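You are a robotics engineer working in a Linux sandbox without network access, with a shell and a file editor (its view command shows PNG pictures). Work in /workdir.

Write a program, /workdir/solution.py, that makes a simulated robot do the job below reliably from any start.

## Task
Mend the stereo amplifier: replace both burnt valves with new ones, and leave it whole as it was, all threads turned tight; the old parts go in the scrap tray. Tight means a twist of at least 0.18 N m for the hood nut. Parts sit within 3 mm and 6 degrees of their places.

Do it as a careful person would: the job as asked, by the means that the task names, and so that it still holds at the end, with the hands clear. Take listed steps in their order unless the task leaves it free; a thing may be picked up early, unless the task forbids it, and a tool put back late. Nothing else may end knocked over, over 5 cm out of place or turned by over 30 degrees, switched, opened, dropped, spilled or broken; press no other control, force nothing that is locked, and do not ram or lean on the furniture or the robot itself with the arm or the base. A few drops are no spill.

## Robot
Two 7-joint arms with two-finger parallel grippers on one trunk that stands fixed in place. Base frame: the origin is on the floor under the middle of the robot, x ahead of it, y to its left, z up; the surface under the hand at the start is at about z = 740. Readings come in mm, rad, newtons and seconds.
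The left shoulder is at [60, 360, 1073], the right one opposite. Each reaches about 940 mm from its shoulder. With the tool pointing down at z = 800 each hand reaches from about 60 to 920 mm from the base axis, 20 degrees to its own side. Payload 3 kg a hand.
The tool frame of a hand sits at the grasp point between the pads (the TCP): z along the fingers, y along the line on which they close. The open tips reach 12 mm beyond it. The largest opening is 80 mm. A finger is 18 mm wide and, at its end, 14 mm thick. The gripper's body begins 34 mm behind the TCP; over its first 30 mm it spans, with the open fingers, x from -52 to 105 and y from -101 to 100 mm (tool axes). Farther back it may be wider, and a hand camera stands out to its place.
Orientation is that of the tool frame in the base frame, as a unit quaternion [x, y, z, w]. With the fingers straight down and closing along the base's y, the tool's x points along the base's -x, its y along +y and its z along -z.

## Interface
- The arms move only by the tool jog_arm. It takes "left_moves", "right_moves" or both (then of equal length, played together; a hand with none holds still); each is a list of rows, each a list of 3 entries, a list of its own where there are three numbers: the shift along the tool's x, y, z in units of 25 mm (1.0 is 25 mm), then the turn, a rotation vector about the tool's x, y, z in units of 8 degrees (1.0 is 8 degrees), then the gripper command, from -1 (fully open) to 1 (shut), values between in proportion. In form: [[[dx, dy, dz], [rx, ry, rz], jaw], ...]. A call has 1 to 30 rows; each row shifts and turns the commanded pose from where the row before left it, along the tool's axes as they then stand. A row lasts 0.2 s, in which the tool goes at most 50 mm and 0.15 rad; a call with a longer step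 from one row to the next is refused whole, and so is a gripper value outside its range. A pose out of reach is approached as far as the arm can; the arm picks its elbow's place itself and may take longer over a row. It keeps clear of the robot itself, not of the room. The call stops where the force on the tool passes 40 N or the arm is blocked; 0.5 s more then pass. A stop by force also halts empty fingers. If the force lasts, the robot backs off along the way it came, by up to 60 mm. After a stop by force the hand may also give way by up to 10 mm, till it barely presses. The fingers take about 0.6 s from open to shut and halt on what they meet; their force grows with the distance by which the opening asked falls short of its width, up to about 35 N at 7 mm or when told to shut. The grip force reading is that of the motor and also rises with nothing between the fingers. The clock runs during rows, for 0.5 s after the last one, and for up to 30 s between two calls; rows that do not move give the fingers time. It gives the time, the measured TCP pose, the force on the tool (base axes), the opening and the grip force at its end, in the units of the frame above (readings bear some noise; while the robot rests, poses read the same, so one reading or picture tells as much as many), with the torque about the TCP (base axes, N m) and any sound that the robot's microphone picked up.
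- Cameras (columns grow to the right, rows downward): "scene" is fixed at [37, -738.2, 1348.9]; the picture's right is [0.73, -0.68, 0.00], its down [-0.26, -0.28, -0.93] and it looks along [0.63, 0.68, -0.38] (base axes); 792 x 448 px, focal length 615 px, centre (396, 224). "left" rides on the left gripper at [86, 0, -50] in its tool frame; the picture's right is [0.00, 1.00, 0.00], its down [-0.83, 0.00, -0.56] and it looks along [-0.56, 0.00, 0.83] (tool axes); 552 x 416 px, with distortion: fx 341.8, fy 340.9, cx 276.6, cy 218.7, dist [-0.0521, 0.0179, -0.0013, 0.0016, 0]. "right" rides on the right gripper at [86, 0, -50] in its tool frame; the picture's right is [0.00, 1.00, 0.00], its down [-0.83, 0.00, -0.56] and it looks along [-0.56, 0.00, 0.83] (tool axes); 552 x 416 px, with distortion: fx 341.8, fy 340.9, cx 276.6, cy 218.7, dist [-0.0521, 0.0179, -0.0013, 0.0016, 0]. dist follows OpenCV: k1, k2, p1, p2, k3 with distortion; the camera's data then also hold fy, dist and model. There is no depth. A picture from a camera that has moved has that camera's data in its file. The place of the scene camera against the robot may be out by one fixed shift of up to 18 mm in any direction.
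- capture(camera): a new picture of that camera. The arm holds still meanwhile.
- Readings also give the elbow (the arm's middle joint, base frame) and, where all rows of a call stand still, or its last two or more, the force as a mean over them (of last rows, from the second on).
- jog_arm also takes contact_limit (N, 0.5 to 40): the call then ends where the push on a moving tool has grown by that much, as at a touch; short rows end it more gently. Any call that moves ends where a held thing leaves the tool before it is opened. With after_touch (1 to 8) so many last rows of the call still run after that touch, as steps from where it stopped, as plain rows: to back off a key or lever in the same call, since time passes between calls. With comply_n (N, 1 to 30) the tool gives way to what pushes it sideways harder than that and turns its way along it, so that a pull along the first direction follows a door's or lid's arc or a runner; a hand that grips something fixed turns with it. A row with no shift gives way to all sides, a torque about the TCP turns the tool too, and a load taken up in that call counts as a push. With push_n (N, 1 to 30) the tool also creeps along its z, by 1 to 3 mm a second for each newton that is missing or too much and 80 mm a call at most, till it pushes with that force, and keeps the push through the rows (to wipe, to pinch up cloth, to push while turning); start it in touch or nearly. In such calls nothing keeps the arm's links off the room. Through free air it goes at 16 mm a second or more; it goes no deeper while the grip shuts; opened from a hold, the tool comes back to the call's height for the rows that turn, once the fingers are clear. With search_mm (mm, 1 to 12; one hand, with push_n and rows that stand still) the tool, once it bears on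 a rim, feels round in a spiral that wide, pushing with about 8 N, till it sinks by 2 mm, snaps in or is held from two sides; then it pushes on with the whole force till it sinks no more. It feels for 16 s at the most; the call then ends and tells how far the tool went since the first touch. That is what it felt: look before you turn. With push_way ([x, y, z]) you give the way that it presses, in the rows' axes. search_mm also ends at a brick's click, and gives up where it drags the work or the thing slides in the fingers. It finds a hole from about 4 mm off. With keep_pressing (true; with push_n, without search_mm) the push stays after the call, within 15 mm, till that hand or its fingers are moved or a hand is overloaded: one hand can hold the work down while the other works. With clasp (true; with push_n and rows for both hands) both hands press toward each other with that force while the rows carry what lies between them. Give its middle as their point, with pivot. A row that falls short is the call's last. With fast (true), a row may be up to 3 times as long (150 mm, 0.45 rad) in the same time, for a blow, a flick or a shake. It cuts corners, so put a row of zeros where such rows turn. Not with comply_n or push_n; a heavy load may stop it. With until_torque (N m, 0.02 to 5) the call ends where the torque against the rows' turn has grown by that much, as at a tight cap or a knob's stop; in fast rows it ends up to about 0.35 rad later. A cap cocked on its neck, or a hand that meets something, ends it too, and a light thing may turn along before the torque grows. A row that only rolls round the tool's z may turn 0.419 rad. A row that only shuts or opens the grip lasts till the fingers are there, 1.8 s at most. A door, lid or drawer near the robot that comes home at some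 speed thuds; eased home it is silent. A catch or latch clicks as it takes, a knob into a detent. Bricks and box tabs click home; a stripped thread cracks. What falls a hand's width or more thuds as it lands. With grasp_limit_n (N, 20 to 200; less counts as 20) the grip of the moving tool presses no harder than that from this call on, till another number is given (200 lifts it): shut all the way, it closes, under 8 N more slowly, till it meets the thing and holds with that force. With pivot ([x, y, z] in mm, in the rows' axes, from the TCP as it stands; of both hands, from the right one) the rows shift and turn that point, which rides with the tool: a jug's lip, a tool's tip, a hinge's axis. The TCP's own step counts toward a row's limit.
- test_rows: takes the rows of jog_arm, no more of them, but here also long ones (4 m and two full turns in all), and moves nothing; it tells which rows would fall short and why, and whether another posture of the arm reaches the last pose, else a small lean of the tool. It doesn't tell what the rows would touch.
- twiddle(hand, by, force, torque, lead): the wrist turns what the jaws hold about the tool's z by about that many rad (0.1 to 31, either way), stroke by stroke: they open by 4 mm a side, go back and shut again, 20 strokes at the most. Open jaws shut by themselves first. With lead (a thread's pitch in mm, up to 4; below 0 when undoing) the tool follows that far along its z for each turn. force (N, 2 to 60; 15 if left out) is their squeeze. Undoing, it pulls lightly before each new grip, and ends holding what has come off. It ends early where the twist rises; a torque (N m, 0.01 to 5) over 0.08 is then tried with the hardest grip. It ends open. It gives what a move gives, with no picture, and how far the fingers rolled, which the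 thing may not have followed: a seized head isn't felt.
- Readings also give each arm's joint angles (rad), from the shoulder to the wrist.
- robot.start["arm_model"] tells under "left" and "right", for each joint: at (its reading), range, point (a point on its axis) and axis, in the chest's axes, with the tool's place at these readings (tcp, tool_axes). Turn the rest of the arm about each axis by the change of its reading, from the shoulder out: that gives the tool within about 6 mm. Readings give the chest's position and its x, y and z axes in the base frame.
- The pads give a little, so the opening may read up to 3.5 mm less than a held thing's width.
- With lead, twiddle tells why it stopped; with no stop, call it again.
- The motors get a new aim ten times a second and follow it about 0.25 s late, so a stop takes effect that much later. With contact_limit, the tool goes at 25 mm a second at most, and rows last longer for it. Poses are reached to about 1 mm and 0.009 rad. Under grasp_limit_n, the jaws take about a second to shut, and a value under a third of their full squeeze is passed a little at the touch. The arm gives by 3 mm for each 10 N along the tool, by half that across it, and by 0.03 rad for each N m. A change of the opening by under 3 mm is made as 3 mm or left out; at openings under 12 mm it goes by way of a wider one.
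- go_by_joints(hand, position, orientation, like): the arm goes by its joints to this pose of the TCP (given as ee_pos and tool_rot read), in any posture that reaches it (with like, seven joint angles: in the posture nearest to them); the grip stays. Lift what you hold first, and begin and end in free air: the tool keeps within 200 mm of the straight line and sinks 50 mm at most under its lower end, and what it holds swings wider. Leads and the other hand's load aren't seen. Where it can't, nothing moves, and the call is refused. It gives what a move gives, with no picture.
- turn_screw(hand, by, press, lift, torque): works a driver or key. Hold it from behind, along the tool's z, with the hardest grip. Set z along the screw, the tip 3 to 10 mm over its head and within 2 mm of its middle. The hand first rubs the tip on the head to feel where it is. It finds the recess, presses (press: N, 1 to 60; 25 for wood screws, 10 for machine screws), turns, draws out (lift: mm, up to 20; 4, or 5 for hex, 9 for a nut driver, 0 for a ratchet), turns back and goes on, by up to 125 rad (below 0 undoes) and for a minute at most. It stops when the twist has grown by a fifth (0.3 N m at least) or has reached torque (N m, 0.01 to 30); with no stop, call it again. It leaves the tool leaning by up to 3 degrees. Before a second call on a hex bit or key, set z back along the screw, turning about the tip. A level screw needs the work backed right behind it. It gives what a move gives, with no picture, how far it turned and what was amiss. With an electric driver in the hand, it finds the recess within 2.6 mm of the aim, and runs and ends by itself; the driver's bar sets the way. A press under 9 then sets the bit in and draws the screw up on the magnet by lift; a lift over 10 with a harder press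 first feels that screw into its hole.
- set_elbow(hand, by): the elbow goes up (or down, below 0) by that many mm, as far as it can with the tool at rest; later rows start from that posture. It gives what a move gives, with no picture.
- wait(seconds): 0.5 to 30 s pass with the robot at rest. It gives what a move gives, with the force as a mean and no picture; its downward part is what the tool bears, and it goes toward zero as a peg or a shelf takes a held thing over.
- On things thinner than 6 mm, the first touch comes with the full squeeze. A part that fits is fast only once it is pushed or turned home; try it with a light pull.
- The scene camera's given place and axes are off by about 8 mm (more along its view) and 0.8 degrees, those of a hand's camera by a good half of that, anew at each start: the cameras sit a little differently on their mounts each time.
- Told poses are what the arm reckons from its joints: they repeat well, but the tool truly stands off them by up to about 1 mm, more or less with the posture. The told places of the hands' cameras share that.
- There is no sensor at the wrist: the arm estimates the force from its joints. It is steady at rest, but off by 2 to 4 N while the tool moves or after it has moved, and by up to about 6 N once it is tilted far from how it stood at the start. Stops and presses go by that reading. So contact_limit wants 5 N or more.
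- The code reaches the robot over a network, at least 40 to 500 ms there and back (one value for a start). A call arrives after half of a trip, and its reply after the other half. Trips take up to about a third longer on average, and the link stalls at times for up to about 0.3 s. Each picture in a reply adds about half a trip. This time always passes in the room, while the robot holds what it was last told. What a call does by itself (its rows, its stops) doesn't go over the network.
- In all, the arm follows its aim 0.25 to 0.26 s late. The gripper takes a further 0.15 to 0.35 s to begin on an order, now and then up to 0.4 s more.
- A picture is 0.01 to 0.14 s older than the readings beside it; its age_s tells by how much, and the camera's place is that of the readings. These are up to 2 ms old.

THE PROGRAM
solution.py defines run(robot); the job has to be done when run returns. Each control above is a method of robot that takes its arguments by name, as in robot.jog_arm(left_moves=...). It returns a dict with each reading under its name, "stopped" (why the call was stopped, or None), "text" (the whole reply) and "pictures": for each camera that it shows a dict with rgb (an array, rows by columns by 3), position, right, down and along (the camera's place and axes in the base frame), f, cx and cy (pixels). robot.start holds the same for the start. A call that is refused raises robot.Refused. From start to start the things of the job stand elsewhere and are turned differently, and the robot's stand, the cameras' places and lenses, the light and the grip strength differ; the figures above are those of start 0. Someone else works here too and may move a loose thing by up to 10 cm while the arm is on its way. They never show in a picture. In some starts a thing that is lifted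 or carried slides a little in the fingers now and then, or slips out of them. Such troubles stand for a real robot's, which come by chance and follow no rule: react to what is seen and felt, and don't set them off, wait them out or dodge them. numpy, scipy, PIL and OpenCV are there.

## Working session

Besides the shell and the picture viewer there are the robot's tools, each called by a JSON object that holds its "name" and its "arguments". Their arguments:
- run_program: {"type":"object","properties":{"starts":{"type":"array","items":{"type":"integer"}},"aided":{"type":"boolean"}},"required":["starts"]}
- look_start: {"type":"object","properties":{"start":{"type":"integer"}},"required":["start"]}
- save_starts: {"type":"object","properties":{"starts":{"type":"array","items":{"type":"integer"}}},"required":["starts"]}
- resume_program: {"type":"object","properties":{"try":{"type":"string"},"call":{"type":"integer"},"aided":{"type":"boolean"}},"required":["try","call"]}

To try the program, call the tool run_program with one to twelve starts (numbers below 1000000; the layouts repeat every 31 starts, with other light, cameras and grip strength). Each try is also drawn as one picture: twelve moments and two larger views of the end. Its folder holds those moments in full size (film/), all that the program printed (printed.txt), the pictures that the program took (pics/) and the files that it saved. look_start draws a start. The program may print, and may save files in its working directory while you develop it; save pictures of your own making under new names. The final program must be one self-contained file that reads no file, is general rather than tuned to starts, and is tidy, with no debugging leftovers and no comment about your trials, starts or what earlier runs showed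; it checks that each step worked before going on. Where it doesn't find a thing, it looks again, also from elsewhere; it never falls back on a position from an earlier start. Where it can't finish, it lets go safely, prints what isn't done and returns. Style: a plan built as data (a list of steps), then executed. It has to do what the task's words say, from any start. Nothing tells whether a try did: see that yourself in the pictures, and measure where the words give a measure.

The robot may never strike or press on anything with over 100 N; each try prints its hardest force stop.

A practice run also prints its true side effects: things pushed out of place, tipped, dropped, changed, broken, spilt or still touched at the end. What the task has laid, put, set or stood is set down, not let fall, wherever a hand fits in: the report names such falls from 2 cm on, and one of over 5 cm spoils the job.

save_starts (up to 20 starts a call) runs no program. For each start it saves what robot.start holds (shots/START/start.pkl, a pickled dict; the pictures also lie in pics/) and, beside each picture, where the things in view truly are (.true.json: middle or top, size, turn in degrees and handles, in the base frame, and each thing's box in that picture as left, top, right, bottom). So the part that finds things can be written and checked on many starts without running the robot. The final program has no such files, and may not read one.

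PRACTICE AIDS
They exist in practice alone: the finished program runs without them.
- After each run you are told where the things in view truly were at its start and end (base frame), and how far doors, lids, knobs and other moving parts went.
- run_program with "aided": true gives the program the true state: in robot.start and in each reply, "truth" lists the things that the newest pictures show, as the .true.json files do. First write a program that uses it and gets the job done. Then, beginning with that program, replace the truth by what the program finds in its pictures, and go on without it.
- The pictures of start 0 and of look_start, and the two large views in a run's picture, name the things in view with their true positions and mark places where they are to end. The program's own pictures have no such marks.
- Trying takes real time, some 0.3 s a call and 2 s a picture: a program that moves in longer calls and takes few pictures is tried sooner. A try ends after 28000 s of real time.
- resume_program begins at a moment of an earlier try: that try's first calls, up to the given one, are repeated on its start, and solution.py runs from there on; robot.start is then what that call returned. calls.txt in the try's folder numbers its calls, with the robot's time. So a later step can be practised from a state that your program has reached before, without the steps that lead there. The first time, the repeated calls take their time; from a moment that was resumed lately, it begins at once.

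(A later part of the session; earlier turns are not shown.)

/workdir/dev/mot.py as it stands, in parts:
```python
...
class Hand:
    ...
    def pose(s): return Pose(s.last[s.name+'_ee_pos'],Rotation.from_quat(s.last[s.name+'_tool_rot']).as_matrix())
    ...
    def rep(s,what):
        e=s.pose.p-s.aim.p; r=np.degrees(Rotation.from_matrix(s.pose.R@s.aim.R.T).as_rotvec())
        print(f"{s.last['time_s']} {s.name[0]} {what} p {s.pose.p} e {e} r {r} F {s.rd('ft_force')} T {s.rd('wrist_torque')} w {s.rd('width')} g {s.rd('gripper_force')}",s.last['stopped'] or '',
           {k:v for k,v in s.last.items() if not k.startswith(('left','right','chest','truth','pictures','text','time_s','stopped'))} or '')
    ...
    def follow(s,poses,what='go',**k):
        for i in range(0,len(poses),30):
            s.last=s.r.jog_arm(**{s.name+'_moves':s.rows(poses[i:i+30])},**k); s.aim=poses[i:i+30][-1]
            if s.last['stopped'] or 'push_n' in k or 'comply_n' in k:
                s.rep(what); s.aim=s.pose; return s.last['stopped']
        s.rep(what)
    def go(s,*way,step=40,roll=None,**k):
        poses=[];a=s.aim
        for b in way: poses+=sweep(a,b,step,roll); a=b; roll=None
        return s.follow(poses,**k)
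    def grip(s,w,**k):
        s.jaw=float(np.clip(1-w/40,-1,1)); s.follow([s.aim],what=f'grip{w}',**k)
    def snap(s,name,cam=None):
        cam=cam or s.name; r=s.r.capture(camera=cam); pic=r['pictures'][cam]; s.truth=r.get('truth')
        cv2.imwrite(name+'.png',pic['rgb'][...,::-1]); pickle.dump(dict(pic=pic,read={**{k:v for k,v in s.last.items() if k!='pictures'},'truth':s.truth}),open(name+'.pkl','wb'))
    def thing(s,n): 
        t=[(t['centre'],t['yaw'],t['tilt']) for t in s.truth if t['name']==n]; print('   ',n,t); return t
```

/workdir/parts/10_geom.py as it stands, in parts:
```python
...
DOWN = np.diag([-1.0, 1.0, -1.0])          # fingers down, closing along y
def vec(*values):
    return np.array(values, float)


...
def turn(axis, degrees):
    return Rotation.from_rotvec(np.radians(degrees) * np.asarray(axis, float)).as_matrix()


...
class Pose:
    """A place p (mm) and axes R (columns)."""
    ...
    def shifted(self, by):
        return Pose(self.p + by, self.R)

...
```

```bash
cd /workdir; cat dev/tl.py; cat dev/fit0.py; cat dev/mont.py; cat dev/e6.py; cat runs/008_start3/calls.txt | cut -c1-200
```

```text
import pickle, numpy as np, cv2, json, glob
from scipy.spatial.transform import Rotation as Rot
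np.set_printoptions(precision=2, suppress=True, linewidth=170)
def load(f):
    d=pickle.load(open(f,'rb')); return d['pic'],d['read']
def proj(pic,P):
    P=np.atleast_2d(P).astype(float); M=np.array([pic['right'],pic['down'],pic['along']],float)
    q=(P-pic['position'])@M.T; x,y=q[:,0]/q[:,2],q[:,1]/q[:,2]
    if 'dist' in pic:
        k1,k2,p1,p2,k3=pic['dist']; r2=x*x+y*y; g=1+k1*r2+k2*r2*r2
        x,y=x*g+2*p1*x*y+p2*(r2+2*x*x),y*g+p1*(r2+2*y*y)+2*p2*x*y
    return np.c_[pic['f']*x+pic['cx'],pic.get('fy',pic['f'])*y+pic['cy']]
def truth(s):
    T={}
    for c in ('scene','left','right'):
        for t in json.load(open(f'/workdir/shots/{s}/pics/000_{c}.true.json'))['things']:
            T[(t['name'],tuple(t.get('centre',t.get('top'))))]=t
    return list(T.values())
def bench(s):
    t=[t for t in truth(s) if t['name']=='hood nut'][0]
    a=np.radians(t['yaw']+90); return np.array(t['centre'][:2]+[0.]),Rot.from_euler('z',a).as_matrix()
def rect(pic,o,R,z,u0,u1,v0,v1,S):
    U,Vv=np.meshgrid(np.arange(u0,u1,1/S),np.arange(v0,v1,1/S),indexing='ij')
    P=np.c_[U.ravel(),Vv.ravel(),np.full(U.size,z)]@R.T+o
    q=proj(pic,P).reshape(U.shape+(2,)).astype(np.float32)
    return cv2.remap(pic['rgb'][...,::-1].copy(),q[...,0],q[...,1],cv2.INTER_CUBIC)
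def grid(im,u0,u1,v0,v1,S,st):
    o=im.copy()
    for u in range(int(np.ceil(u0/st))*st,u1,st):
        cv2.line(o,(0,int((u-u0)*S)),(5000,int((u-u0)*S)),(255,255,0),1); cv2.putText(im,str(u),(0,int((u-u0)*S)),0,0.45,(0,255,255),1)
    for v in range(int(np.ceil(v0/st))*st,v1,st):
        cv2.line(o,(int((v-v0)*S),0),(int((v-v0)*S),5000),(255,255,0),1); cv2.putText(im,str(v),(int((v-v0)*S),12),0,0.45,(0,255,255),1)
    return cv2.addWeighted(im,0.7,o,0.3,0)
import sys; sys.path.insert(0,'/workdir/dev')
from tl import *
from scipy.optimize import least_squares
def camx(pic,c):
    # c: t(3) in camera axes, rot(3) deg, f scale %, cx, cy
    M=np.array([pic['right'],pic['down'],pic['along']],float).T
    M2=M@Rot.from_rotvec(np.radians(c[3:6])).as_matrix()
    p=dict(pic); p['position']=pic['position']+M@c[:3]; p['right'],p['down'],p['along']=M2.T
    p['f']=pic['f']*(1+c[6]/100);p['fy']=pic['fy']*(1+c[6]/100);p['cx']=pic['cx']+c[7];p['cy']=pic['cy']+c[8]
    return p
def line(a,b,n=12):
    a,b=np.array(a,float),np.array(b,float); t=(np.arange(n)+.5)/n
    return a+t[:,None]*(b-a),np.tile((b-a)/np.linalg.norm(b-a),(n,1))
def circ(c,r,n=16):
    t=np.arange(n)*2*np.pi/n
    return np.array(c)+r*np.c_[np.cos(t),np.sin(t),0*t],np.c_[-np.sin(t),np.cos(t),0*t]
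def rectg(u0,u1,v0,v1,z,n=12,m=6):
    return [line((u0,v0+m,z),(u0,v1-m,z),n),line((u1,v0+m,z),(u1,v1-m,z),n),line((u0+m,v0,z),(u1-m,v0,z),n),line((u0+m,v1,z),(u1-m,v1,z),n)]
def search(img,p,n,L):
    s=np.arange(-L-1,L+1.01,0.5); t=np.c_[-n[:,1],n[:,0]]
    prof=0
    for k in (-1,0,1):
        q=(p[:,None]+s[None,:,None]*n[:,None]+k*t[:,None]).astype(np.float32)
        prof=prof+cv2.remap(img,q[...,0],q[...,1],cv2.INTER_LINEAR)/3
    g=np.linalg.norm(prof[:,4:]-prof[:,:-4],axis=2); s=s[2:-2]
    w=g*np.exp(-0.5*(s/L)**2); i=np.clip(w.argmax(1),1,len(s)-2); r=np.arange(len(p))
    a,b,c=g[r,i-1],g[r,i],g[r,i+1]
    off=np.clip(0.5*(a-c)/np.minimum(a-2*b+c,-1e-6),-1,1)
    ok=(b>8)&(p[:,0]>L)&(p[:,0]<552-L)&(p[:,1]>L)&(p[:,1]<310)
    return s[i]+0.5*off,ok
def fit(model,x,prior,sig,Ls):
    for L in Ls:
        G=model(x); tg=[]
        for img,p,n in G:
            d,ok=search(img,p,n,L); tg.append((p+d[:,None]*n,n,ok))
        def res(x):
            return np.concatenate([((p-t)*n).sum(1)[ok] for (_,p,_),(t,n,ok) in zip(model(x),tg)])
        for it in range(2):
            r=res(x); J=np.array([(res(x+1e-3*e)-r)/1e-3 for e in np.eye(len(x))]).T
            for k in range(4):
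                rr=r if k==0 else r+J@dx
                w=1/(1+(rr/max(0.4,L/4))**2)/0.5**2
                H=J.T@(w[:,None]*J)+np.diag(1/sig**2)
                dx=-np.linalg.solve(H,J.T@(w*r)+(x-prior)/sig**2)
            x=x+dx
    r=res(x); print('n',len(r),'med',np.median(abs(r)),'inl',np.mean(abs(r)<0.7))
    return x,np.sqrt(np.diag(np.linalg.inv(H))),tg
def p2(pic,P,T):
    p=proj(pic,P); t=proj(pic,P+0.1*T)-p; t/=np.linalg.norm(t,axis=1)[:,None]+1e-12
    return p,np.c_[-t[:,1],t[:,0]]
if __name__=='__main__':
    o,R=bench(3)
    F=[('003','n1',1),('003','n2',1),('003','n3',1),('003','n4',1),('004','a0',1),('005','c0',1),('005','c3',1),('006','e0',0),('006','d02',0),('006','e1',0),('005','c7',2),('005','c2',2)]
    pics=[load(f'runs/{r}_start3/{n}.pkl')[0] for r,n,_ in F]; imgs=[p['rgb'].astype(np.float32) for p in pics]
    names='u0 u1 hv z rs rh rhood'.split()
    def model(x):
        c=x[:9]; u0,u1,hv,z,rs,rh,rho=x[9:16]; G=[]
        for i,(pic,img,(_,_,k)) in enumerate(zip(pics,imgs,F)):
            p=dict(pic); p['position']=pic['position']+x[16+3*i:19+3*i]; p=camx(p,c)
            E=rectg(u0,u1,-hv,hv,z) if k<2 else []
            if k==1: E+=rectg(-22,22,-66,66,873,m=2)+[circ((0,s*42,873),rho) for s in (1,-1)]
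            if k==0: E+=[circ((0,s*42,804),r) for s in (1,-1) for r in (rs,rh)]
            E+=rectg(-95,205,-400,400,748,30)[1:]
            if k==2: E+=rectg(-35,85,-355,-205,783,m=10)
            P=np.vstack([e[0] for e in E])+o;T=np.vstack([e[1] for e in E])
            G.append((img,)+p2(p,P,T))
        return G
    x0=np.r_[np.zeros(9),-49,120,130,795,18,4.5,14,np.zeros(3*len(F))]
    sig=np.r_[5,5,5,1,1,1,3,3,3,3,3,.3,8,2,1,1,np.full(3*len(F),0.4)]
    x,s,tg=fit(model,x0,x0,sig,(20,16,12,10,8,6,4,3,2,2))
    print(x[:9],s[:9]);print(dict(zip(names,x[9:16].round(2))),s[9:16]);print(x[16:].reshape(-1,3).T)
    ims=[]
    for (img,p,n),(t,_,ok) in list(zip(model(x),tg))[:9]:
        im=img[...,::-1].astype(np.uint8).copy()
        for a,k in zip(p,ok):
            if k: cv2.circle(im,tuple(np.round(a).astype(int)),1,(0,0,255),-1)
        ims.append(im)
    cv2.imwrite('v/a.png',np.vstack([np.hstack(ims[i:i+3]) for i in (0,3,6)]))
import sys, cv2, numpy as np
# usage: mont.py out cols scale files...
out,cols,sc=sys.argv[1],int(sys.argv[2]),float(sys.argv[3])
ims=[]
for f in sys.argv[4:]:
    crop=None
    if '@' in f: f,c=f.split('@'); crop=[int(x) for x in c.split(',')]
    im=cv2.imread(f)
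    if im is None: print('missing',f); continue
    if crop: im=im[crop[1]:crop[3],crop[0]:crop[2]]
    im=cv2.resize(im,None,fx=sc,fy=sc,interpolation=cv2.INTER_CUBIC if sc>1 else cv2.INTER_AREA)
    p=f.split('/'); cv2.putText(im,(p[1].split('_')[-1]+' ' if len(p)>2 else '')+p[-1][:-4],(4,14),0,0.5,(0,255,255),1); ims.append(im)
H=max(i.shape[0] for i in ims);W=max(i.shape[1] for i in ims)
ims=[cv2.copyMakeBorder(i,0,H-i.shape[0],0,W-i.shape[1],0) for i in ims]
while len(ims)%cols: ims.append(ims[0]*0)
cv2.imwrite(out,np.vstack([np.hstack(ims[i:i+cols]) for i in range(0,len(ims),cols)]))
def run(robot):
    L,R=Hand(robot,'left'),Hand(robot,'right')
    R.go(Pose((560,-330,1050),DOWN))
    L.go(Pose((560,230,950),DOWN)); L.snap('h0'); L.thing('new valve')
    for k,(c,d,y,a) in enumerate(((vec(548,222,764),unit(vec(0.07,1,0)),44,45),(vec(643,184,764),unit(vec(1,0.05,0)),-40,30))):
        # d points to the valve's top
        z=-np.cos(np.radians(a))*Z-np.sin(np.radians(a))*d; x=-np.cos(np.radians(a))*d+np.sin(np.radians(a))*Z
        G=Pose(c+(12+8*k)*d+2*Z,np.c_[x,np.cross(z,x),z])
        L.grip(50 if k==0 else 40)
        L.go(G.shifted(120*Z)); L.go(G.shifted(50*Z)); L.snap(f'h{k}1')
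        if L.go(G,step=10,contact_limit=8): return
        L.snap(f'h{k}2'); L.grip(0); L.snap(f'h{k}3'); L.thing('new valve')
        L.go(G.shifted(150*Z),step=25); L.snap(f'h{k}4'); L.thing('new valve')
        held=G.inverse()@along(c,d)
        T=Pose((0,0,0),turn(Z,-20 if k==0 else 20)@DOWN@turn(Y,-(90-a)))
        print('axis',T.R@held.axis)
        seat=T.shifted(vec(604,y,834)-T.R@held.p)
        L.go(Pose(seat.p+vec(0,60*(1-k),130),seat.R)); L.go(seat.shifted(25*Z)); L.snap(f'h{k}5'); L.snap(f'h{k}5s','scene'); t=L.thing('new valve')
        v=min(t,key=lambda t:np.linalg.norm(np.array(t[0])-(604,y,859)))
        seat=seat.shifted(vec(604,y,859)-v[0])
        for i in range(3):
            L.go(L.aim.shifted(seat.p+20*Z-L.pose.p))
        L.snap(f'h{k}6');L.thing('new valve')
        for i in range(9):
            L.go(L.aim.shifted(-3*Z),step=1.5)
        L.snap(f'h{k}7');L.thing('new valve')
        L.go(L.aim.shifted(5*Z),step=1.5)
        L.grip(40); L.go(L.aim.shifted(-30*L.aim.axis+30*Z),L.aim.shifted(-30*L.aim.axis+130*Z),step=20); L.snap(f'h{k}8');L.thing('new valve')
1 1.6 s jog_arm
2 3.8 s jog_arm
3 5.5 s jog_arm
4 5.6 s capture
5 8.8 s jog_arm
6 9.7 s jog_arm
7 9.8 s capture
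8 10.1 s capture
9 35.6 s twiddle
10 35.8 s capture
11 70.5 s twiddle
12 70.7 s capture
13 106.0 s twiddle
14 106.2 s capture
15 141.2 s twiddle
16 141.3 s capture
17 176.5 s twiddle
18 176.7 s capture
19 209.3 s twiddle
20 209.4 s capture
21 210.9 s jog_arm
22 211.1 s capture
23 216.4 s jog_arm
24 219.6 s jog_arm
25 221.1 s jog_arm
26 222.9 s jog_arm
27 223.0 s capture
28 225.4 s jog_arm
29 226.7 s jog_arm
30 226.8 s capture
31 228.2 s jog_arm
32 230.8 s jog_arm
33 232.0 s jog_arm
34 232.2 s capture
35 235.6 s jog_arm
36 238.7 s jog_arm
37 238.9 s capture
38 241.1 s jog_arm
39 243.9 s jog_arm
40 244.1 s capture
41 246.0 s jog_arm
42 247.6 s jog_arm
43 247.8 s capture
44 248.0 s capture
45 249.1 s jog_arm
46 251.2 s jog_arm
47 252.7 s jog_arm
48 254.1 s jog_arm
49 254.3 s capture
50 257.6 s jog_arm
51 257.7 s capture
52 261.1 s jog_arm
53 262.3 s jog_arm
54 265.8 s jog_arm
55 266.0 s capture
56 267.9 s jog_arm
57 269.0 s jog_arm
58 270.6 s jog_arm
59 272.5 s jog_arm
60 273.9 s jog_arm
61 274.8 s jog_arm
62 276.2 s jog_arm
63 276.3 s capture
64 278.3 s jog_arm
65 278.4 s capture
66 280.5 s jog_arm
67 285.7 s jog_arm
68 285.9 s capture
69 286.1 s capture
70 289.6 s jog_arm
71 289.7 s capture
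72 289.9 s capture
73 291.9 s jog_arm
74 293.3 s jog_arm
75 293.4 s capture
76 297.0 s jog_arm
77 297.8 s jog_arm
78 301.4 s jog_arm
79 301.5 s capture
80 303.2 s jog_arm
81 304.3 s jog_arm
82 305.7 s jog_arm
83 307.8 s jog_arm
84 309.0 s jog_arm
85 309.9 s jog_arm
86 311.1 s jog_arm
87 311.2 s capture
88 314.1 s jog_arm
89 314.3 s capture
90 316.8 s jog_arm
91 320.2 s jog_arm
92 320.4 s capture
93 320.6 s capture
94 324.1 s jog_arm
95 324.3 s capture
96 324.5 s capture
97 326.4 s jog_arm
98 327.9 s jog_arm
99 328.0 s capture
100 330.1 s jog_arm
101 332.0 s jog_arm
102 332.1 s capture
103 333.4 s jog_arm
104 336.7 s jog_arm
105 337.7 s jog_arm
106 337.9 s capture
107 340.6 s jog_arm
108 340.7 s capture
109 342.6 s jog_arm
110 342.7 s capture
111 344.6 s jog_arm
112 344.8 s capture
113 349.1 s jog_arm
114 350.6 s jog_arm
115 350.9 s capture
116 351.1 s capture
117 352.0 s jog_arm
118 352.9 s jog_arm
119 353.7 s jog_arm
120 353.9 s capture
121 355.0 s jog_arm
122 356.0 s jog_arm
123 357.1 s jog_arm
124 358.1 s jog_arm
125 359.2 s jog_arm
126 360.2 s jog_arm
127 361.3 s jog_arm
128 362.3 s jog_arm
129 363.4 s jog_arm
130 363.5 s capture
131 365.0 s jog_arm
132 366.3 s jog_arm
133 368.5 s jog_arm
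134 368.7 s capture
135 369.6 s jog_arm
136 371.2 s jog_arm
137 372.4 s jog_arm
138 372.5 s capture
139 374.6 s jog_arm
140 374.8 s capture
141 376.1 s jog_arm
142 376.2 s capture
143 378.2 s jog_arm
144 378.3 s capture
145 380.4 s jog_arm
146 381.9 s jog_arm
147 382.0 s capture
148 382.2 s capture
149 383.9 s jog_arm
150 385.2 s jog_arm
151 386.4 s jog_arm
152 386.5 s capture
153 387.6 s jog_arm
154 388.7 s jog_arm
155 389.7 s jog_arm
156 390.8 s jog_arm
157 391.8 s jog_arm
158 392.9 s jog_arm
159 393.9 s jog_arm
160 395.0 s jog_arm
161 396.0 s jog_arm
162 396.1 s capture
163 397.8 s jog_arm
164 399.2 s jog_arm
165 401.5 s jog_arm
166 401.6 s capture
```

```bash
cd /workdir; sed -n 1,60p runs/008_start3/printed.txt | cut -c1-260; python dev/mont.py v/a.png 3 1 runs/008_start3/h0.png runs/008_start3/h01.png runs/008_start3/h04.png runs/008_start3/h05.png runs/008_start3/h06.png runs/008_start3/h07.png
```

```text
330.1 r go p [ 560.4 -329.5 1049.7] e [ 0.4  0.5 -0.3] r [-0.   -0.23  0.34] F [-0.4  0.1 -0.3] T [-0.08  0.08  0.13] w 46.4 g 0.0  
332.0 l go p [559.6 230.  950. ] e [-0.4  0.   0. ] r [0.11 0.11 0.11] F [-0.3  0.6  0. ] T [0.02 0.02 0.  ] w 79.9 g 0.0  
    new valve [([548.0, 222.0, 764.0], 15.0, 92), ([643.0, 184.0, 764.0], -80.0, 92)]
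333.4 l grip50 p [559.6 230.2 949.8] e [-0.4  0.2 -0.2] r [0. 0. 0.] F [-0.3  0.7 -0.1] T [ 0.1   0.   -0.15] w 50.0 g 0.1  
336.7 l go p [549.1 234.  886.7] e [0.26 0.03 0.7 ] r [0.   0.21 0.06] F [-0.2 -0.5 -0.2] T [ 0.19 -0.06 -0.16] w 50.0 g 0.1  
337.7 l go p [549.1 234.1 816.9] e [0.26 0.13 0.9 ] r [-0.08  0.07 -0.06] F [-0.4 -0.7  0.4] T [ 0.4   0.04 -0.3 ] w 50.0 g 0.0  
340.6 l go p [549.3 234.5 766.3] e [0.46 0.53 0.3 ] r [ 0.07  0.07 -0.06] F [-0.7  0.3 -1. ] T [ 0.17  0.   -0.17] w 50.0 g 0.0  
342.6 l grip0 p [549.  234.5 766.2] e [0.16 0.53 0.2 ] r [-0.03  0.03  0.04] F [-0.9  0.5 -0.9] T [ 0.09 -0.07 -0.11] w 28.1 g 44.2  
    new valve [([548.0, 221.0, 763.0], 8.0, 92), ([643.0, 184.0, 764.0], -80.0, 92)]
344.6 l go p [548.6 234.7 915.7] e [-0.24  0.73 -0.3 ] r [ 0.07  0.07 -0.06] F [ 0.4 -1.2 -1.7] T [ 0.43 -0.06 -0.47] w 28.1 g 44.2  
    new valve [([547.0, 222.0, 913.0], 8.0, 92), ([643.0, 184.0, 764.0], -80.0, 92)]
axis [-0. -0.  1.]
349.1 l go p [602.7 105.1 976.3] e [0.58 0.42 0.3 ] r [0.05 0.09 0.06] F [ 0.4  0.  -0.8] T [ 0.35  0.01 -0.16] w 27.7 g 43.5  
350.6 l go p [603.2  44.9 870.8] e [ 1.08  0.22 -0.2 ] r [ 0.03 -0.01  0.07] F [-0.9 -0.4  0.2] T [ 0.4  -0.08 -0.01] w 27.7 g 44.0  
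    new valve [([605.0, 44.0, 857.0], 168.0, 2)]
352.0 l go p [600.9  44.6 868.4] e [0.86 0.13 0.2 ] r [ 0.03 -0.01  0.07] F [-0.7 -0.1  0. ] T [ 0.29  0.12 -0.03] w 27.7 g 43.7  
352.9 l go p [601.   44.8 868.4] e [0.74 0.25 0.6 ] r [0.11 0.08 0.21] F [-0.7  0.  -0.2] T [ 0.28  0.12 -0.04] w 27.7 g 44.1  
353.7 l go p [600.8  44.6 867.3] e [ 0.42  0.16 -0.1 ] r [0.15 0.07 0.1 ] F [-0.9 -0.4  0.2] T [ 0.23 -0.11 -0.02] w 27.7 g 44.0  
    new valve [([603.0, 44.0, 854.0], 168.0, 2)]
355.0 l go p [600.8  44.6 864.9] e [0.42 0.16 0.5 ] r [ 0.03 -0.01  0.07] F [-0.5 -0.4  0.3] T [ 0.2   0.02 -0.12] w 27.7 g 43.9  
356.0 l go p [600.8  44.8 861.8] e [0.42 0.36 0.4 ] r [0.15 0.07 0.1 ] F [-0.8  0.2 -0.3] T [ 0.29  0.18 -0.19] w 27.7 g 44.1  
357.1 l go p [600.9  44.8 861.3] e [0.52 0.36 2.9 ] r [ 0.03 -0.01  0.07] F [-0.9  0.5  7.1] T [ 0.41  0.21 -0.19] w 27.7 g 44.1  
358.1 l go p [600.9  44.9 861.3] e [0.52 0.46 5.9 ] r [-0.03 -0.11  0.18] F [-1.7  0.7 14.3] T [ 0.43  0.25 -0.14] w 27.7 g 44.1  
359.2 l go p [600.9  44.9 861.2] e [0.52 0.46 8.8 ] r [-0.14 -0.09  0.14] F [-2.1  0.9 21.8] T [ 0.46  0.29 -0.18] w 27.7 g 44.0  
360.2 l go p [600.9  45.  861.2] e [ 0.52  0.56 11.8 ] r [-0.18 -0.08  0.24] F [-2.4  1.  28.9] T [ 0.46  0.29 -0.16] w 27.7 g 44.1  
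361.3 l go p [601.2  45.1 861.1] e [ 0.82  0.66 14.7 ] r [-0.21 -0.23  0.23] F [-2.6  1.  36.5] T [ 0.48  0.32 -0.1 ] w 27.7 g 43.9  
362.3 l go p [602.2  44.8 860.3] e [ 1.82  0.36 16.9 ] r [-0.25 -0.22  0.33] F [ 0.7 -1.   0.6] T [ 0.34  0.26 -0.14] w 27.7 g 44.0 stopped in row 2 (left hand): the force on the tool passed its limit at 44 N (the readings are from after the stop); the command
363.4 l go p [602.8  44.6 858.3] e [ 0.6 -0.2  1. ] r [-0.17 -0.34 -0.04] F [ 3.2 -1.9  3.8] T [ 0.22  0.   -0.1 ] w 27.7 g 44.0  {'stops so far': '1, the hardest at 44 N'}
    new valve [([605.0, 44.0, 845.0], 167.0, 2)]
365.0 l go p [601.9  45.2 862.1] e [-0.3  0.4 -0.2] r [0. 0. 0.] F [-0.3  0.1 -0.2] T [ 0.31 -0.02 -0.24] w 27.7 g 43.8  {'stops so far': '1, the hardest at 44 N'}
366.3 l grip40 p [601.9  45.1 862.2] e [-0.3  0.3 -0.1] r [0. 0. 0.] F [-0.2  0.2  0.1] T [ 0.31 -0.01 -0.24] w 39.6 g 0.1  {'stops so far': '1, the hardest at 44 N'}
368.5 l go p [ 581.6   52.1 1014.1] e [-0.54  0.07  0.7 ] r [ 0.09 -0.12  0.05] F [-0.4  0.1 -1.3] T [ 0.26  0.04 -0.3 ] w 39.6 g 0.1  {'stops so far': '1, the hardest at 44 N'}
    new valve [([651.0, 29.0, 813.0], -90.0, 92)]
369.6 l grip40 p [ 581.9   51.9 1013.4] e [-0.24 -0.13 -0.  ] r [0. 0. 0.] F [-0.2 -0.5 -1.3] T [ 0.37  0.01 -0.17] w 39.6 g 0.1  {'stops so far': '1, the hardest at 44 N'}
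371.2 l go p [600.2  86.4 979.9] e [-62.78 -98.6   93.9 ] r [-11.89 -56.7  -13.81] F [-0.1  1.  -0.4] T [ 0.15  0.19 -0.27] w 39.6 g 0.1  {'stops so far': '1, the hardest at 44 N'}
372.4 l go p [636.2  74.1 953.1] e [ -26.78 -110.9   137.1 ] r [-12.36 -57.32 -13.69] F [-0.7  0.4 -0.1] T [ 0.17  0.15 -0.16] w 39.6 g 0.1  {'stops so far': '1, the hardest at 44 N'}
374.6 l go p [658.4  65.6 936.2] e [  -4.58 -119.4   170.2 ] r [-12.79 -58.15 -13.46] F [ 0.  -0.8  0.1] T [ 0.11  0.04 -0.09] w 39.6 g 0.1  {'stops so far': '1, the hardest at 44 N'}
376.1 l grip0 p [658.4  65.7 936.3] e [  -4.58 -119.3   170.3 ] r [-12.79 -58.15 -13.46] F [ 0.  -0.8  0. ] T [ 0.12  0.03 -0.09] w 0.0 g 33.4  {'stops so far': '1, the hardest at 44 N'}
    new valve [([651.0, 29.0, 813.0], -90.0, 92), ([643.0, 184.0, 764.0], -80.0, 92)]
378.2 l go p [ 537.2  109.2 1012.2] e [-125.78  -75.8    96.2 ] r [-12.67 -58.26 -13.49] F [ 0.3  0.  -0.9] T [ 0.32 -0.15 -0.02] w 0.0 g 34.0  {'stops so far': '1, the hardest at 44 N'}
    new valve [([651.0, 29.0, 813.0], -90.0, 92), ([643.0, 184.0, 764.0], -80.0, 92)]
axis [0. 0. 1.]
380.4 l go p [ 497.1   60.3 1012.7] e [-105.02  100.98   28.7 ] r [ -7.86   8.42 -28.7 ] F [ 0.7  0.6 -0.3] T [ 0.45  0.04 -0.3 ] w 0.0 g 33.8  {'stops so far': '1, the hardest at 44 N'}
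381.9 l go p [479.4  51.2 910. ] e [-122.72   91.88   31.  ] r [ -7.97   8.4  -28.5 ] F [-0.5  0.2 -0.1] T [ 0.19  0.   -0.06] w 0.0 g 34.1  {'stops so far': '1, the hardest at 44 N'}
    new valve [([651.0, 29.0, 813.0], -90.0, 92), ([643.0, 184.0, 764.0], -80.0, 92)]
383.9 l go p [ 471.  -125.4  937.9] e [-206.84   76.17   48.9 ] r [ -7.72   8.45 -28.48] F [1.2 0.3 0.6] T [ 0.27  0.15 -0.23] w 0.0 g 33.6  {'stops so far': '1, the hardest at 44 N'}
385.2 l go p [ 548.2 -154.5  909.1] e [-213.76   31.35   38.  ] r [ -7.76   8.44 -28.64] F [1.  0.6 0.2] T [ 0.25  0.18 -0.23] w 0.0 g 34.3  {'stops so far': '1, the hardest at 44 N'}
386.4 l go p [ 577.3 -117.   911.5] e [-191.58   24.04   29.5 ] r [ -7.7    8.45 -28.74] F [-0.8  0.9 -0.5] T [ 0.32 -0.09 -0.27] w 0.0 g 33.6  {'stops so far': '1, the hardest at 44 N'}
    new valve [([651.0, 29.0, 813.0], -90.0, 92)]
387.6 l go p [ 577.1 -117.6  908.5] e [-191.78   23.44   29.5 ] r [ -7.76   8.44 -28.64] F [-0.6 -0.2 -0.1] T [ 0.25 -0.05 -0.21] w 0.0 g 34.0  {'stops so far': '1, the hardest at 44 N'}
388.7 l go p [ 576.9 -117.9  905.1] e [-191.98   23.14   29.1 ] r [ -7.86   8.42 -28.7 ] F [-0.8 -0.3  0.1] T [ 0.26 -0.02 -0.08] w 0.0 g 34.2  {'stops so far': '1, the hardest at 44 N'}
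389.7 l go p [ 576.3 -118.8  902.7] e [-192.58   22.24   29.7 ] r [ -7.86   8.42 -28.7 ] F [-0.4 -0.2  0. ] T [ 0.42  0.02 -0.04] w 0.0 g 34.2  {'stops so far': '1, the hardest at 44 N'}
390.8 l go p [ 576.4 -118.8  898.8] e [-192.48   22.24   28.8 ] r [ -7.86   8.42 -28.7 ] F [-0.2  0.6  0.2] T [ 0.25  0.21 -0.06] w 0.0 g 34.3  {'stops so far': '1, the hardest at 44 N'}
391.8 l go p [ 576.2 -119.1  896.6] e [-192.68   21.94   29.6 ] r [ -7.76   8.44 -28.64] F [ 0.3 -0.1  0.5] T [ 0.21  0.13 -0.05] w 0.0 g 34.4  {'stops so far': '1, the hardest at 44 N'}
392.9 l go p [ 575.5 -119.6  893.3] e [-193.38   21.44   29.3 ] r [ -7.76   8.44 -28.64] F [ 0.7  0.1 -0.2] T [ 0.28  0.07 -0.11] w 0.0 g 34.5  {'stops so far': '1, the hardest at 44 N'}
393.9 l go p [ 574.9 -119.4  889.8] e [-193.98   21.64   28.8 ] r [ -7.76   8.44 -28.64] F [-0.1  0.6  0.8] T [ 0.17  0.06 -0.05] w 0.0 g 34.6  {'stops so far': '1, the hardest at 44 N'}
395.0 l go p [ 573.9 -120.4  887.2] e [-194.98   20.64   29.2 ] r [ -7.86   8.42 -28.7 ] F [-0.2  1.6  0.5] T [ 0.13 -0.24 -0.26] w 0.0 g 34.2  {'stops so far': '1, the hardest at 44 N'}
396.0 l go p [ 574.  -120.6  884.5] e [-194.88   20.44   29.5 ] r [ -7.76   8.44 -28.64] F [0.1 1.1 0.2] T [ 0.35  0.06 -0.19] w 0.0 g 33.8  {'stops so far': '1, the hardest at 44 N'}
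    new valve [([651.0, 29.0, 813.0], -90.0, 92)]
397.8 l go p [ 574.8 -119.2  889.7] e [-194.08   21.84   29.7 ] r [ -7.76   8.44 -28.64] F [-0.4  0.8 -0.1] T [ 0.14  0.08 -0.43] w 0.0 g 34.1  {'stops so far': '1, the hardest at 44 N'}
```

View /workdir/v/a.png

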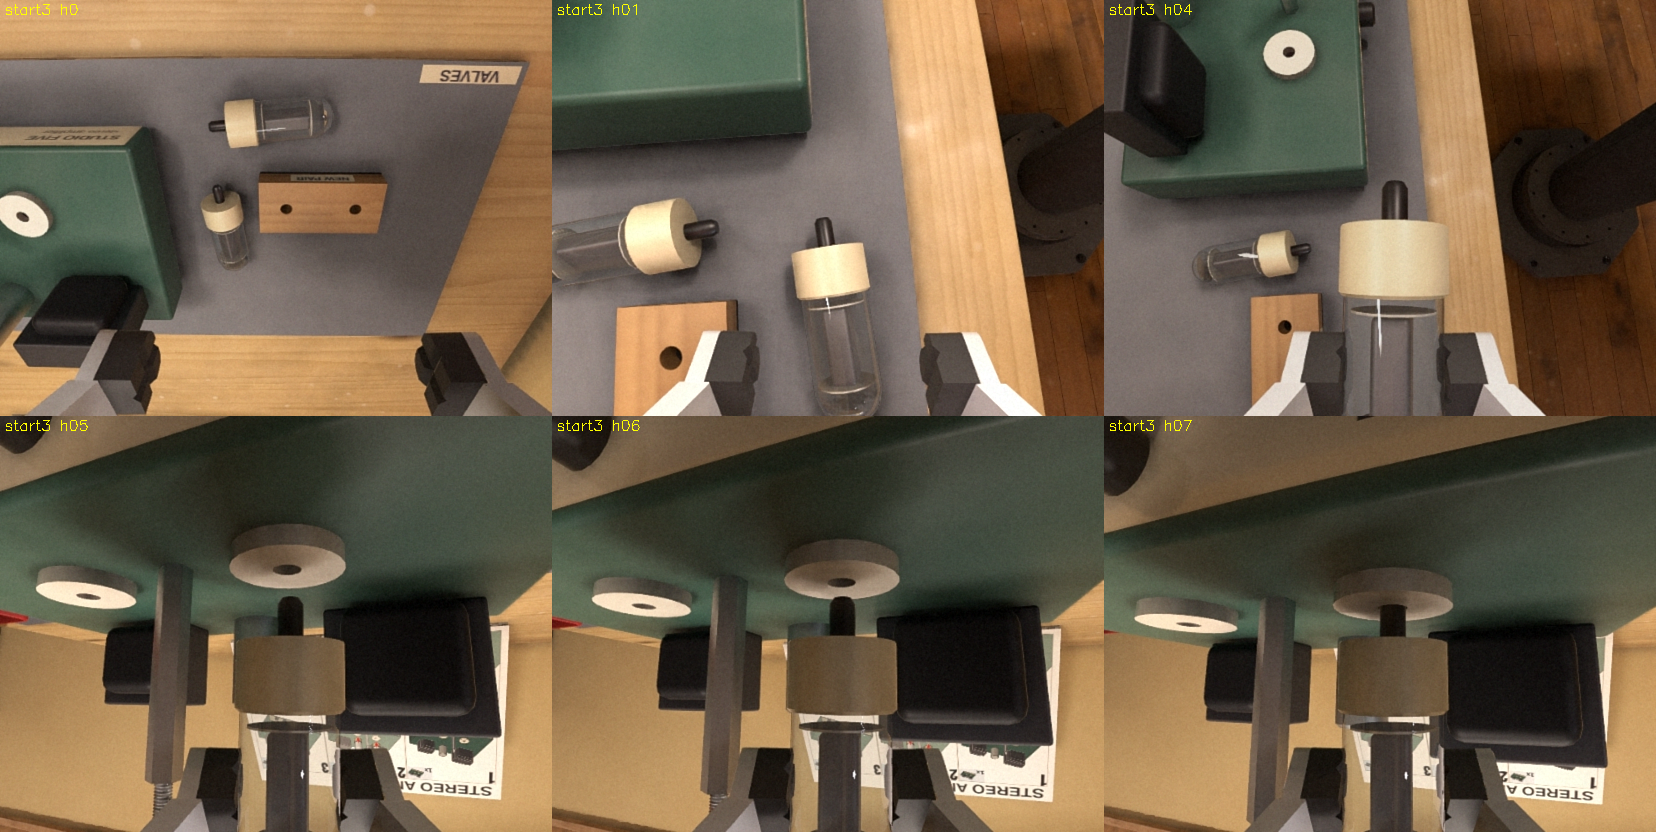

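```bash
cd /workdir; cat > dev/e7.py <<'EOF'
def run(robot):
    L=Hand(robot,'left'); L.jaw=1.0
    L.aim=Pose((600.4,44.4,867.4),L.pose.R)
    A=L.aim
    # map the capture range along x and y: lower to 6 mm past first touch
    for dx,dy in ((1,0),(2,0),(3,0),(4,0),(5,0),(2.5,1),(2.5,-1),(2.5,2),(2.5,-2)):
        B=A.shifted(vec(dx,dy,0)); L.go(B,step=2); L.go(B.shifted(-12*Z),step=1.5,what=f'dn {dx} {dy}'); L.go(B,step=3,what='up')
    L.go(A.shifted(vec(0,0,-4)),step=2)
    way=L.aim.R.T@-Z
    L.follow([L.aim]*5,push_n=22,search_mm=4,push_way=list(way),what='search')
    print(L.last['text'])
    L.snap('s1'); L.thing('new valve')
    print([t for t in L.truth if t['name']=='new valve'])
EOF
cat parts/10_geom.py dev/mot.py dev/e7.py > solution.py
```

```text
(no output)
```

{"name": "resume_program", "arguments": {"try": "008_start3", "call": 119, "aided": true}}

```text
start 3: the program ran to its end; ended at 400 s after 30 calls; force stops 0; side effects: va valve0 is still touched; picture: runs/009_start3/film.png
truly, at the start (base frame, mm): valve hood middle [604.0, 2.0, 862.0], turned -90.0 degrees; new valve middle [545.0, 222.0, 764.0], turned 95.0 degrees; new valve middle [642.0, 192.0, 764.0], turned 5.0 degrees; hood nut middle [604.0, 2.0, 881.0], turned -90.0 degrees; burnt valve middle [604.0, 44.0, 834.0], turned -90.0 degrees; burnt valve middle [604.0, -40.0, 834.0], turned -90.0 degrees; scrap top [629.0, -278.0, 752.0], turned -90.0 degrees; scrap tray middle [629.0, -278.0, 765.0], turned -90.0 degrees; valve holder middle [619.0, 262.0, 758.0], turned -90.0 degrees; stereo amplifier middle [632.0, 2.0, 817.0], turned -90.0 degrees; kit board middle [659.0, 2.0, 744.0], turned -90.0 degrees
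truly, at the end (base frame, mm): valve hood middle [484.0, -290.0, 750.0], turned -90.0 degrees; new valve middle [606.0, 43.0, 835.0], turned 163.0 degrees; hood nut middle [740.0, -350.0, 756.0], turned 95.0 degrees; burnt valve middle [616.0, -243.0, 768.0], turned -1.0 degrees; burnt valve middle [625.0, -313.0, 768.0], turned -35.0 degrees; scrap top [629.0, -278.0, 752.0], turned -90.0 degrees; stereo amplifier middle [633.0, 2.0, 817.0], turned -90.0 degrees; kit board middle [659.0, 2.0, 744.0], turned -90.0 degrees; scrap tray middle [629.0, -278.0, 765.0], turned -90.0 degrees
 27.4 g 44.0  
386.8 l go p [603.5  46.1 863.4] e [ 0.6 -0.3 -4. ] r [ 0.04 -0.01 -0.1 ] F [0.2 0.1 0.1] T [ 0.34  0.07 -0.25] w 27.4 g 44.1  
389.0 l dn 2.5 2 p [603.4  45.9 861.4] e [ 0.5 -0.5  6. ] r [-0.17 -0.34 -0.04] F [-1.5  1.2 24. ] T [ 0.38  0.01 -0.21] w 27.4 g 44.3  
390.5 l up p [603.6  45.9 863. ] e [ 0.7 -0.5 -4.4] r [0. 0. 0.] F [-0.2  0.3 -0.4] T [ 0.16  0.01 -0.3 ] w 27.4 g 44.0  
391.5 l go p [603.8  43.  862.6] e [ 0.9  0.6 -4.8] r [-0.06  0.01 -0.15] F [-0.5  0.7  0. ] T [ 0.23  0.11 -0.3 ] w 27.4 g 44.4  
393.8 l dn 2.5 -2 p [603.2  43.  861.4] e [0.3 0.6 6. ] r [-0.44 -0.4  -0.01] F [-2.6  1.7 26.8] T [ 0.21  0.   -0.24] w 27.4 g 44.0  
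395.2 l up p [603.5  42.8 862.3] e [ 0.6  0.4 -5.1] r [0. 0. 0.] F [ 0.2  0.1 -0.4] T [ 0.12  0.07 -0.25] w 27.4 g 43.5  
396.5 l go p [602.3  44.3 859.1] e [ 1.9 -0.1 -4.3] r [-0.12 -0.35 -0.14] F [ 2.6 -0.5  1.9] T [ 0.18  0.04 -0.09] w 27.4 g 43.7  
399.9 l search p [602.6  44.4 848.2] e [  2.2   0.  -15.2] r [-0.12  0.28 -0.19] F [-0.1  1.5  0.8] T [ 0.23  0.05 -0.18] w 27.4 g 44.0 stopped in row 5 (left hand): it sank and bears again, or is held from two sides; the commanded pose is now the measured one {'the left tool went since the first touch': [0.7, 0.1, -10.1], 'heard': 'snap'}
time_s: 399.9
left_ee_pos: [602.6, 44.4, 848.2]
left_tool_rot: [0.16, 0.911, -0.067, 0.374]
left_ft_force: [-0.1, 1.5, 0.8]
left_mean force: [1.55, 1.06, 9.42]
left_wrist_torque: [0.23, 0.05, -0.18]
left_width: 27.4
left_gripper_force: 44.0
left_joint angles: [1.393, 0.777, -0.768, 1.955, 2.515, 0.147, -1.862]
left_elbow: [162.9, 110.1, 1257.0]
right_ee_pos: [560.6, -329.5, 1049.7]
right_tool_rot: [-0.003, 1.0, -0.002, 0.0]
right_ft_force: [-0.7, 0.5, 1.2]
right_mean force: [-0.56, 0.54, 1.16]
right_wrist_torque: [0.12, 0.1, 0.15]
right_width: 46.4
right_gripper_force: 0.0
right_joint angles: [-1.417, 1.127, 1.85, 2.166, -1.054, 1.539, 0.798]
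right_elbow: [181.0, -619.9, 1228.9]
left joints allow a turn about the tool's z of: [2.793, -4.363]
the left tool went since the first touch: [0.7, 0.1, -10.1]
chest position: [-0.1, 0.1, 1073.3]
chest axes: [[1.0, 0.0, 0.0], [0.0, 1.0, 0.0], [0.0, 0.0, 1.0]]
heard: snap
stopped in row 5 (left hand): it sank and bears again, or is held from two sides; the commanded pose is now the measured one
    new valve [([606.0, 43.0, 835.0], 163.0, 3)]
[{'name': 'new valve', 'centre': [606.0, 43.0, 835.0], 'size': [32.0, 32.0, 88.0], 'yaw': 163.0, 'tilt': 3, 'foot_top_z': [790.0, 879.0]}]
```

```bash
cd /workdir; sed -n 1,30p runs/009_start3/printed.txt | cut -c1-160
```

```text
354.6 l go p [601.6  44.7 867.7] e [0.2 0.3 0.3] r [0. 0. 0.] F [-0.6  0.   0.5] T [ 0.25  0.06 -0.1 ] w 27.7 g 44.1  
356.8 l dn 1 0 p [602.2  44.3 857.2] e [ 0.8 -0.1  1.8] r [-0.08 -0.09 -0.14] F [-1.4  0.2  5. ] T [ 0.42 -0.01  0.04] w 27.7 g 44.5  
358.3 l up p [602.   44.2 866.6] e [ 0.6 -0.2 -0.8] r [0. 0. 0.] F [-0.8 -0.7 -1. ] T [ 0.38 -0.04 -0.19] w 27.7 g 43.7  
359.1 l go p [602.7  45.1 867.4] e [0.3 0.7 0. ] r [-0.06  0.01 -0.15] F [-0.8 -0.8 -1.2] T [ 0.14 -0.12 -0.21] w 27.7 g 44.0  
361.4 l dn 2 0 p [602.3  44.6 857.3] e [-0.1  0.2  1.9] r [-0.17  0.03 -0.19] F [-0.8 -1.6  4.8] T [ 0.23  0.31 -0.04] w 27.7 g 43.5  
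362.9 l up p [602.7  44.6 866.6] e [ 0.3  0.2 -0.8] r [-0.06  0.01 -0.15] F [-0.1 -1.2  0.3] T [ 0.35  0.08 -0.09] w 27.7 g 44.3  
363.7 l go p [604.2  45.2 866.4] e [ 0.8  0.8 -1. ] r [ 0.04 -0.01 -0.1 ] F [-0.1 -0.2 -0.3] T [ 0.4   0.05 -0.25] w 27.7 g 44.6  
366.0 l dn 3 0 p [604.2  45.  861.6] e [0.8 0.6 6.2] r [-0.11 -0.24 -0.15] F [-1.5  0.7 16.4] T [ 0.25 -0.07 -0.08] w 27.4 g 44.2  
367.4 l up p [604.3  44.8 865.8] e [ 0.9  0.4 -1.6] r [ 0.04 -0.01 -0.1 ] F [-0.4  0.5 -0.1] T [ 0.42  0.15 -0.2 ] w 27.4 g 43.5  
368.2 l go p [604.3  44.8 865.9] e [-0.1  0.4 -1.5] r [ 0.04 -0.01 -0.1 ] F [-0.1  0.3 -0.1] T [ 0.42  0.16 -0.2 ] w 27.4 g 44.0  
370.5 l dn 4 0 p [604.9  44.4 861.4] e [0.5 0.  6. ] r [-0.17 -0.34 -0.04] F [-2.6  1.5 19.7] T [ 0.24 -0.04 -0.09] w 27.4 g 43.6  
372.0 l up p [605.3  44.8 864.9] e [ 0.9  0.4 -2.5] r [ 0.04 -0.01 -0.1 ] F [-0.1  1.2 -0.6] T [ 0.26 -0.09 -0.42] w 27.4 g 44.4  
372.8 l go p [605.3  44.6 865.1] e [-0.1  0.2 -2.3] r [ 0.04 -0.01 -0.1 ] F [-0.5  0.6 -0.6] T [ 0.22 -0.13 -0.4 ] w 27.4 g 43.7  
375.1 l dn 5 0 p [606.1  44.3 861.3] e [ 0.7 -0.1  5.9] r [-0.29 -0.42 -0.07] F [-2.   0.7 20.1] T [ 0.32 -0.07 -0.16] w 27.4 g 44.0  
376.5 l up p [606.   44.3 864.3] e [ 0.6 -0.1 -3.1] r [-0.06  0.01 -0.15] F [-1.   0.4  0.2] T [ 0.3   0.17 -0.31] w 27.4 g 43.9  
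377.5 l go p [603.3  45.8 864.5] e [ 0.4  0.4 -2.9] r [-0.08 -0.09 -0.14] F [-0.9  0.2  0.9] T [ 0.41 -0.08 -0.24] w 27.4 g 44.4  
379.8 l dn 2.5 1 p [603.8  45.7 861.4] e [0.9 0.3 6. ] r [-0.27 -0.32 -0.08] F [-2.5  0.9 23.1] T [ 0.45 -0.07  0.  ] w 27.4 g 44.0  
381.2 l up p [603.5  45.5 864.1] e [ 0.6  0.1 -3.3] r [ 0.04 -0.01 -0.1 ] F [-1.2 -0.5  0.4] T [ 0.36  0.22 -0.03] w 27.4 g 43.9  
382.1 l go p [603.4  43.3 864.4] e [ 0.5 -0.1 -3. ] r [ 0.04 -0.01 -0.1 ] F [-1.  -0.3  0.4] T [ 0.21  0.22 -0.05] w 27.4 g 44.2  
384.3 l dn 2.5 -1 p [602.4  44.1 853.7] e [-0.5  0.7 -1.7] r [ 0.17  0.12 -0.05] F [-1.7  2.   5.6] T [ 0.34  0.21 -0.07] w 27.4 g 44.6  
385.7 l up p [603.8  43.4 864.2] e [ 0.9  0.  -3.2] r [ 0.04 -0.01 -0.1 ] F [ 0.4  0.2 -0.2] T [ 0.28  0.33 -0.38] w 27.4 g 44.0  
386.8 l go p [603.5  46.1 863.4] e [ 0.6 -0.3 -4. ] r [ 0.04 -0.01 -0.1 ] F [0.2 0.1 0.1] T [ 0.34  0.07 -0.25] w 27.4 g 44.1  
389.0 l dn 2.5 2 p [603.4  45.9 861.4] e [ 0.5 -0.5  6. ] r [-0.17 -0.34 -0.04] F [-1.5  1.2 24. ] T [ 0.38  0.01 -0.21] w 27.4 g 44.3  
390.5 l up p [603.6  45.9 863. ] e [ 0.7 -0.5 -4.4] r [0. 0. 0.] F [-0.2  0.3 -0.4] T [ 0.16  0.01 -0.3 ] w 27.4 g 44.0  
391.5 l go p [603.8  43.  862.6] e [ 0.9  0.6 -4.8] r [-0.06  0.01 -0.15] F [-0.5  0.7  0. ] T [ 0.23  0.11 -0.3 ] w 27.4 g 44.4  
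393.8 l dn 2.5 -2 p [603.2  43.  861.4] e [0.3 0.6 6. ] r [-0.44 -0.4  -0.01] F [-2.6  1.7 26.8] T [ 0.21  0.   -0.24] w 27.4 g 44.0  
395.2 l up p [603.5  42.8 862.3] e [ 0.6  0.4 -5.1] r [0. 0. 0.] F [ 0.2  0.1 -0.4] T [ 0.12  0.07 -0.25] w 27.4 g 43.5  
396.5 l go p [602.3  44.3 859.1] e [ 1.9 -0.1 -4.3] r [-0.12 -0.35 -0.14] F [ 2.6 -0.5  1.9] T [ 0.18  0.04 -0.09] w 27.4 g 43.7  
399.9 l search p [602.6  44.4 848.2] e [  2.2   0.  -15.2] r [-0.12  0.28 -0.19] F [-0.1  1.5  0.8] T [ 0.23  0.05 -0.18] w 27.4 g 44.0 stopped in row 5 (left h
time_s: 399.9
```

```bash
cd /workdir; cat dev/e4.py | head -40; cat dev/e3.py | head -30; cat > dev/e8.py <<'EOF'
def run(robot):
    R=Hand(robot,'right')
    T=turn(Z,90)@DOWN
    R.grip(62)
    R.go(Pose((484.5,-290,900),T)); R.go(Pose((484.5,-290,800),T)); R.snap('a0'); R.thing('valve hood')
    R.go(Pose((484.5,-290,754.5),T),step=10,contact_limit=8); R.grip(0); R.snap('a1')
    R.go(Pose((484.5,-290,930),T)); R.go(Pose((604,2,930),T)); R.snap('a2'); t=R.thing('valve hood')
    d=vec(604,2,0)-vec(*t[0][0]); d[2]=0
    R.go(R.aim.shifted(d-20*Z)); R.snap('a3'); R.thing('valve hood')
    R.go(Pose((R.aim.p[0],R.aim.p[1],863),T),step=3,contact_limit=6); R.snap('a4'); R.thing('valve hood')
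    R.grip(62); R.go(R.aim.shifted(70*Z)); R.snap('a5'); R.thing('valve hood')
    R.grip(40)
    R.go(Pose((740,-350,930),T)); R.go(Pose((740,-350,800),T)); R.snap('a6'); R.thing('hood nut')
    R.go(Pose((740,-350,763.5),T),step=10,contact_limit=8); R.grip(0); R.snap('a7')
    R.go(Pose((740,-350,930),T)); R.go(Pose((604,2,930),T)); R.snap('a8'); t=R.thing('hood nut')
    d=vec(604,2,0)-vec(*t[0][0]); d[2]=0
    R.go(R.aim.shifted(d-24*Z)); R.snap('a9'); R.thing('hood nut')
    R.go(R.aim.shifted(-20*Z),step=2,contact_limit=5); R.snap('a10'); R.thing('hood nut')
    R.follow([R.aim]*5,push_n=8,search_mm=4,what='search'); R.snap('a11'); R.thing('hood nut')
    for i in range(3):
        R.last=robot.twiddle(hand='right',by=12.5,force=25,lead=1.0,torque=0.3); R.rep('tw'); R.aim=R.pose
        R.snap(f'b{i}'); R.thing('hood nut')
        if R.last['stopped']: break
    print(R.last['text'])
EOF
cat parts/10_geom.py dev/mot.py dev/e8.py > solution.py
```

```text
import time
def run(robot):
    b=Bot(robot); h='right'; t0=time.time()
    R=rz(90)@DOWN
    for k,y in enumerate((-40,44)):
        b.move(h,V(604,y,930),R)
        b.grip(h,46,1)
        r=b.move(h,V(604,y,858),R,step=15,contact_limit=8)
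        if r['stopped']: return
        b.snap(h,f'd{k}0')
        b.grip(h,0,3)
        for i in range(6):
            b.move(h,V(604,y,860+2.5*i),R,step=1)
        b.snap(h,f'd{k}1');print(b.thing('burnt valve'),b.thing('stereo amplifier'))
        b.move(h,V(604,y,930 if k==0 else 975),R,step=10)
        b.snap(h,f'd{k}2');print(b.thing('burnt valve'))
        b.move(h,V(629,-278,975),R)
        # lay down: tool tilted 90 is not possible; try standing tilt
        Rt=DOWN@ry(-50)
        b.move(h,V(610,-278-35+70*k,860),Rt)
        b.snap(h,f'd{k}3');b.snap('scene',f'd{k}3s')
        b.move(h,V(610,-278-35+70*k,780),Rt,step=5,contact_limit=5)
        b.snap(h,f'd{k}4');b.snap('scene',f'd{k}4s');print(b.thing('burnt valve'))
        b.grip(h,46,4)
        b.move(h,V(600,-278,930),Rt)
        b.snap(h,f'd{k}5');print(b.thing('burnt valve'))
    b.look(h,V(604,2,804),200,DOWN@ry(34),'e0')
    b.look(h,V(604,-40,804),160,DOWN,'e1')
    b.look(h,V(604,-40,804),130,DOWN@ry(-45),'e2')
    print('real',time.time()-t0)
def run(robot):
    b=Bot(robot); h='right'
    b.jaw[h]=1.0
    p,R=b.pose(h)
    b.move(h,p+V(0,0,40),R,step=10)
    b.snap(h,'c0')
    b.move(h,V(604,2,960),DOWN,rstep=0.14)
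    b.move(h,V(760,-300,860),DOWN)
    b.move(h,V(740,-350,775),DOWN)
    b.move(h,V(740,-350,755),DOWN,step=3,contact_limit=5)
    b.snap(h,'c1');print(b.thing('hood nut'))
    b.grip(h,45,3)
    b.move(h,V(740,-350,860),DOWN)
    b.snap(h,'c2');print(b.thing('hood nut'))
    b.grip(h,62,1)
    R=rz(90)@DOWN
    b.move(h,V(604,2,950),DOWN)
    b.look(h,V(604,2,873),150,DOWN@ry(20),'c3')
    b.move(h,V(604,2,930),R)
    b.move(h,V(604,2,866),R,step=10,contact_limit=8)
    b.snap(h,'c4')
    b.grip(h,0,3)
    b.move(h,V(604,2,920),R,step=5)
    b.snap(h,'c5');print(b.thing('valve hood'),b.thing('burnt valve'))
    b.move(h,V(604,-200,920),R)
    b.move(h,V(470,-290,850),R)
    b.snap(h,'c6');b.snap('scene','c6s')
    b.move(h,V(485,-290,775),R)
    b.move(h,V(485,-290,745),R,step=3,contact_limit=5)
    b.grip(h,62,3)
```

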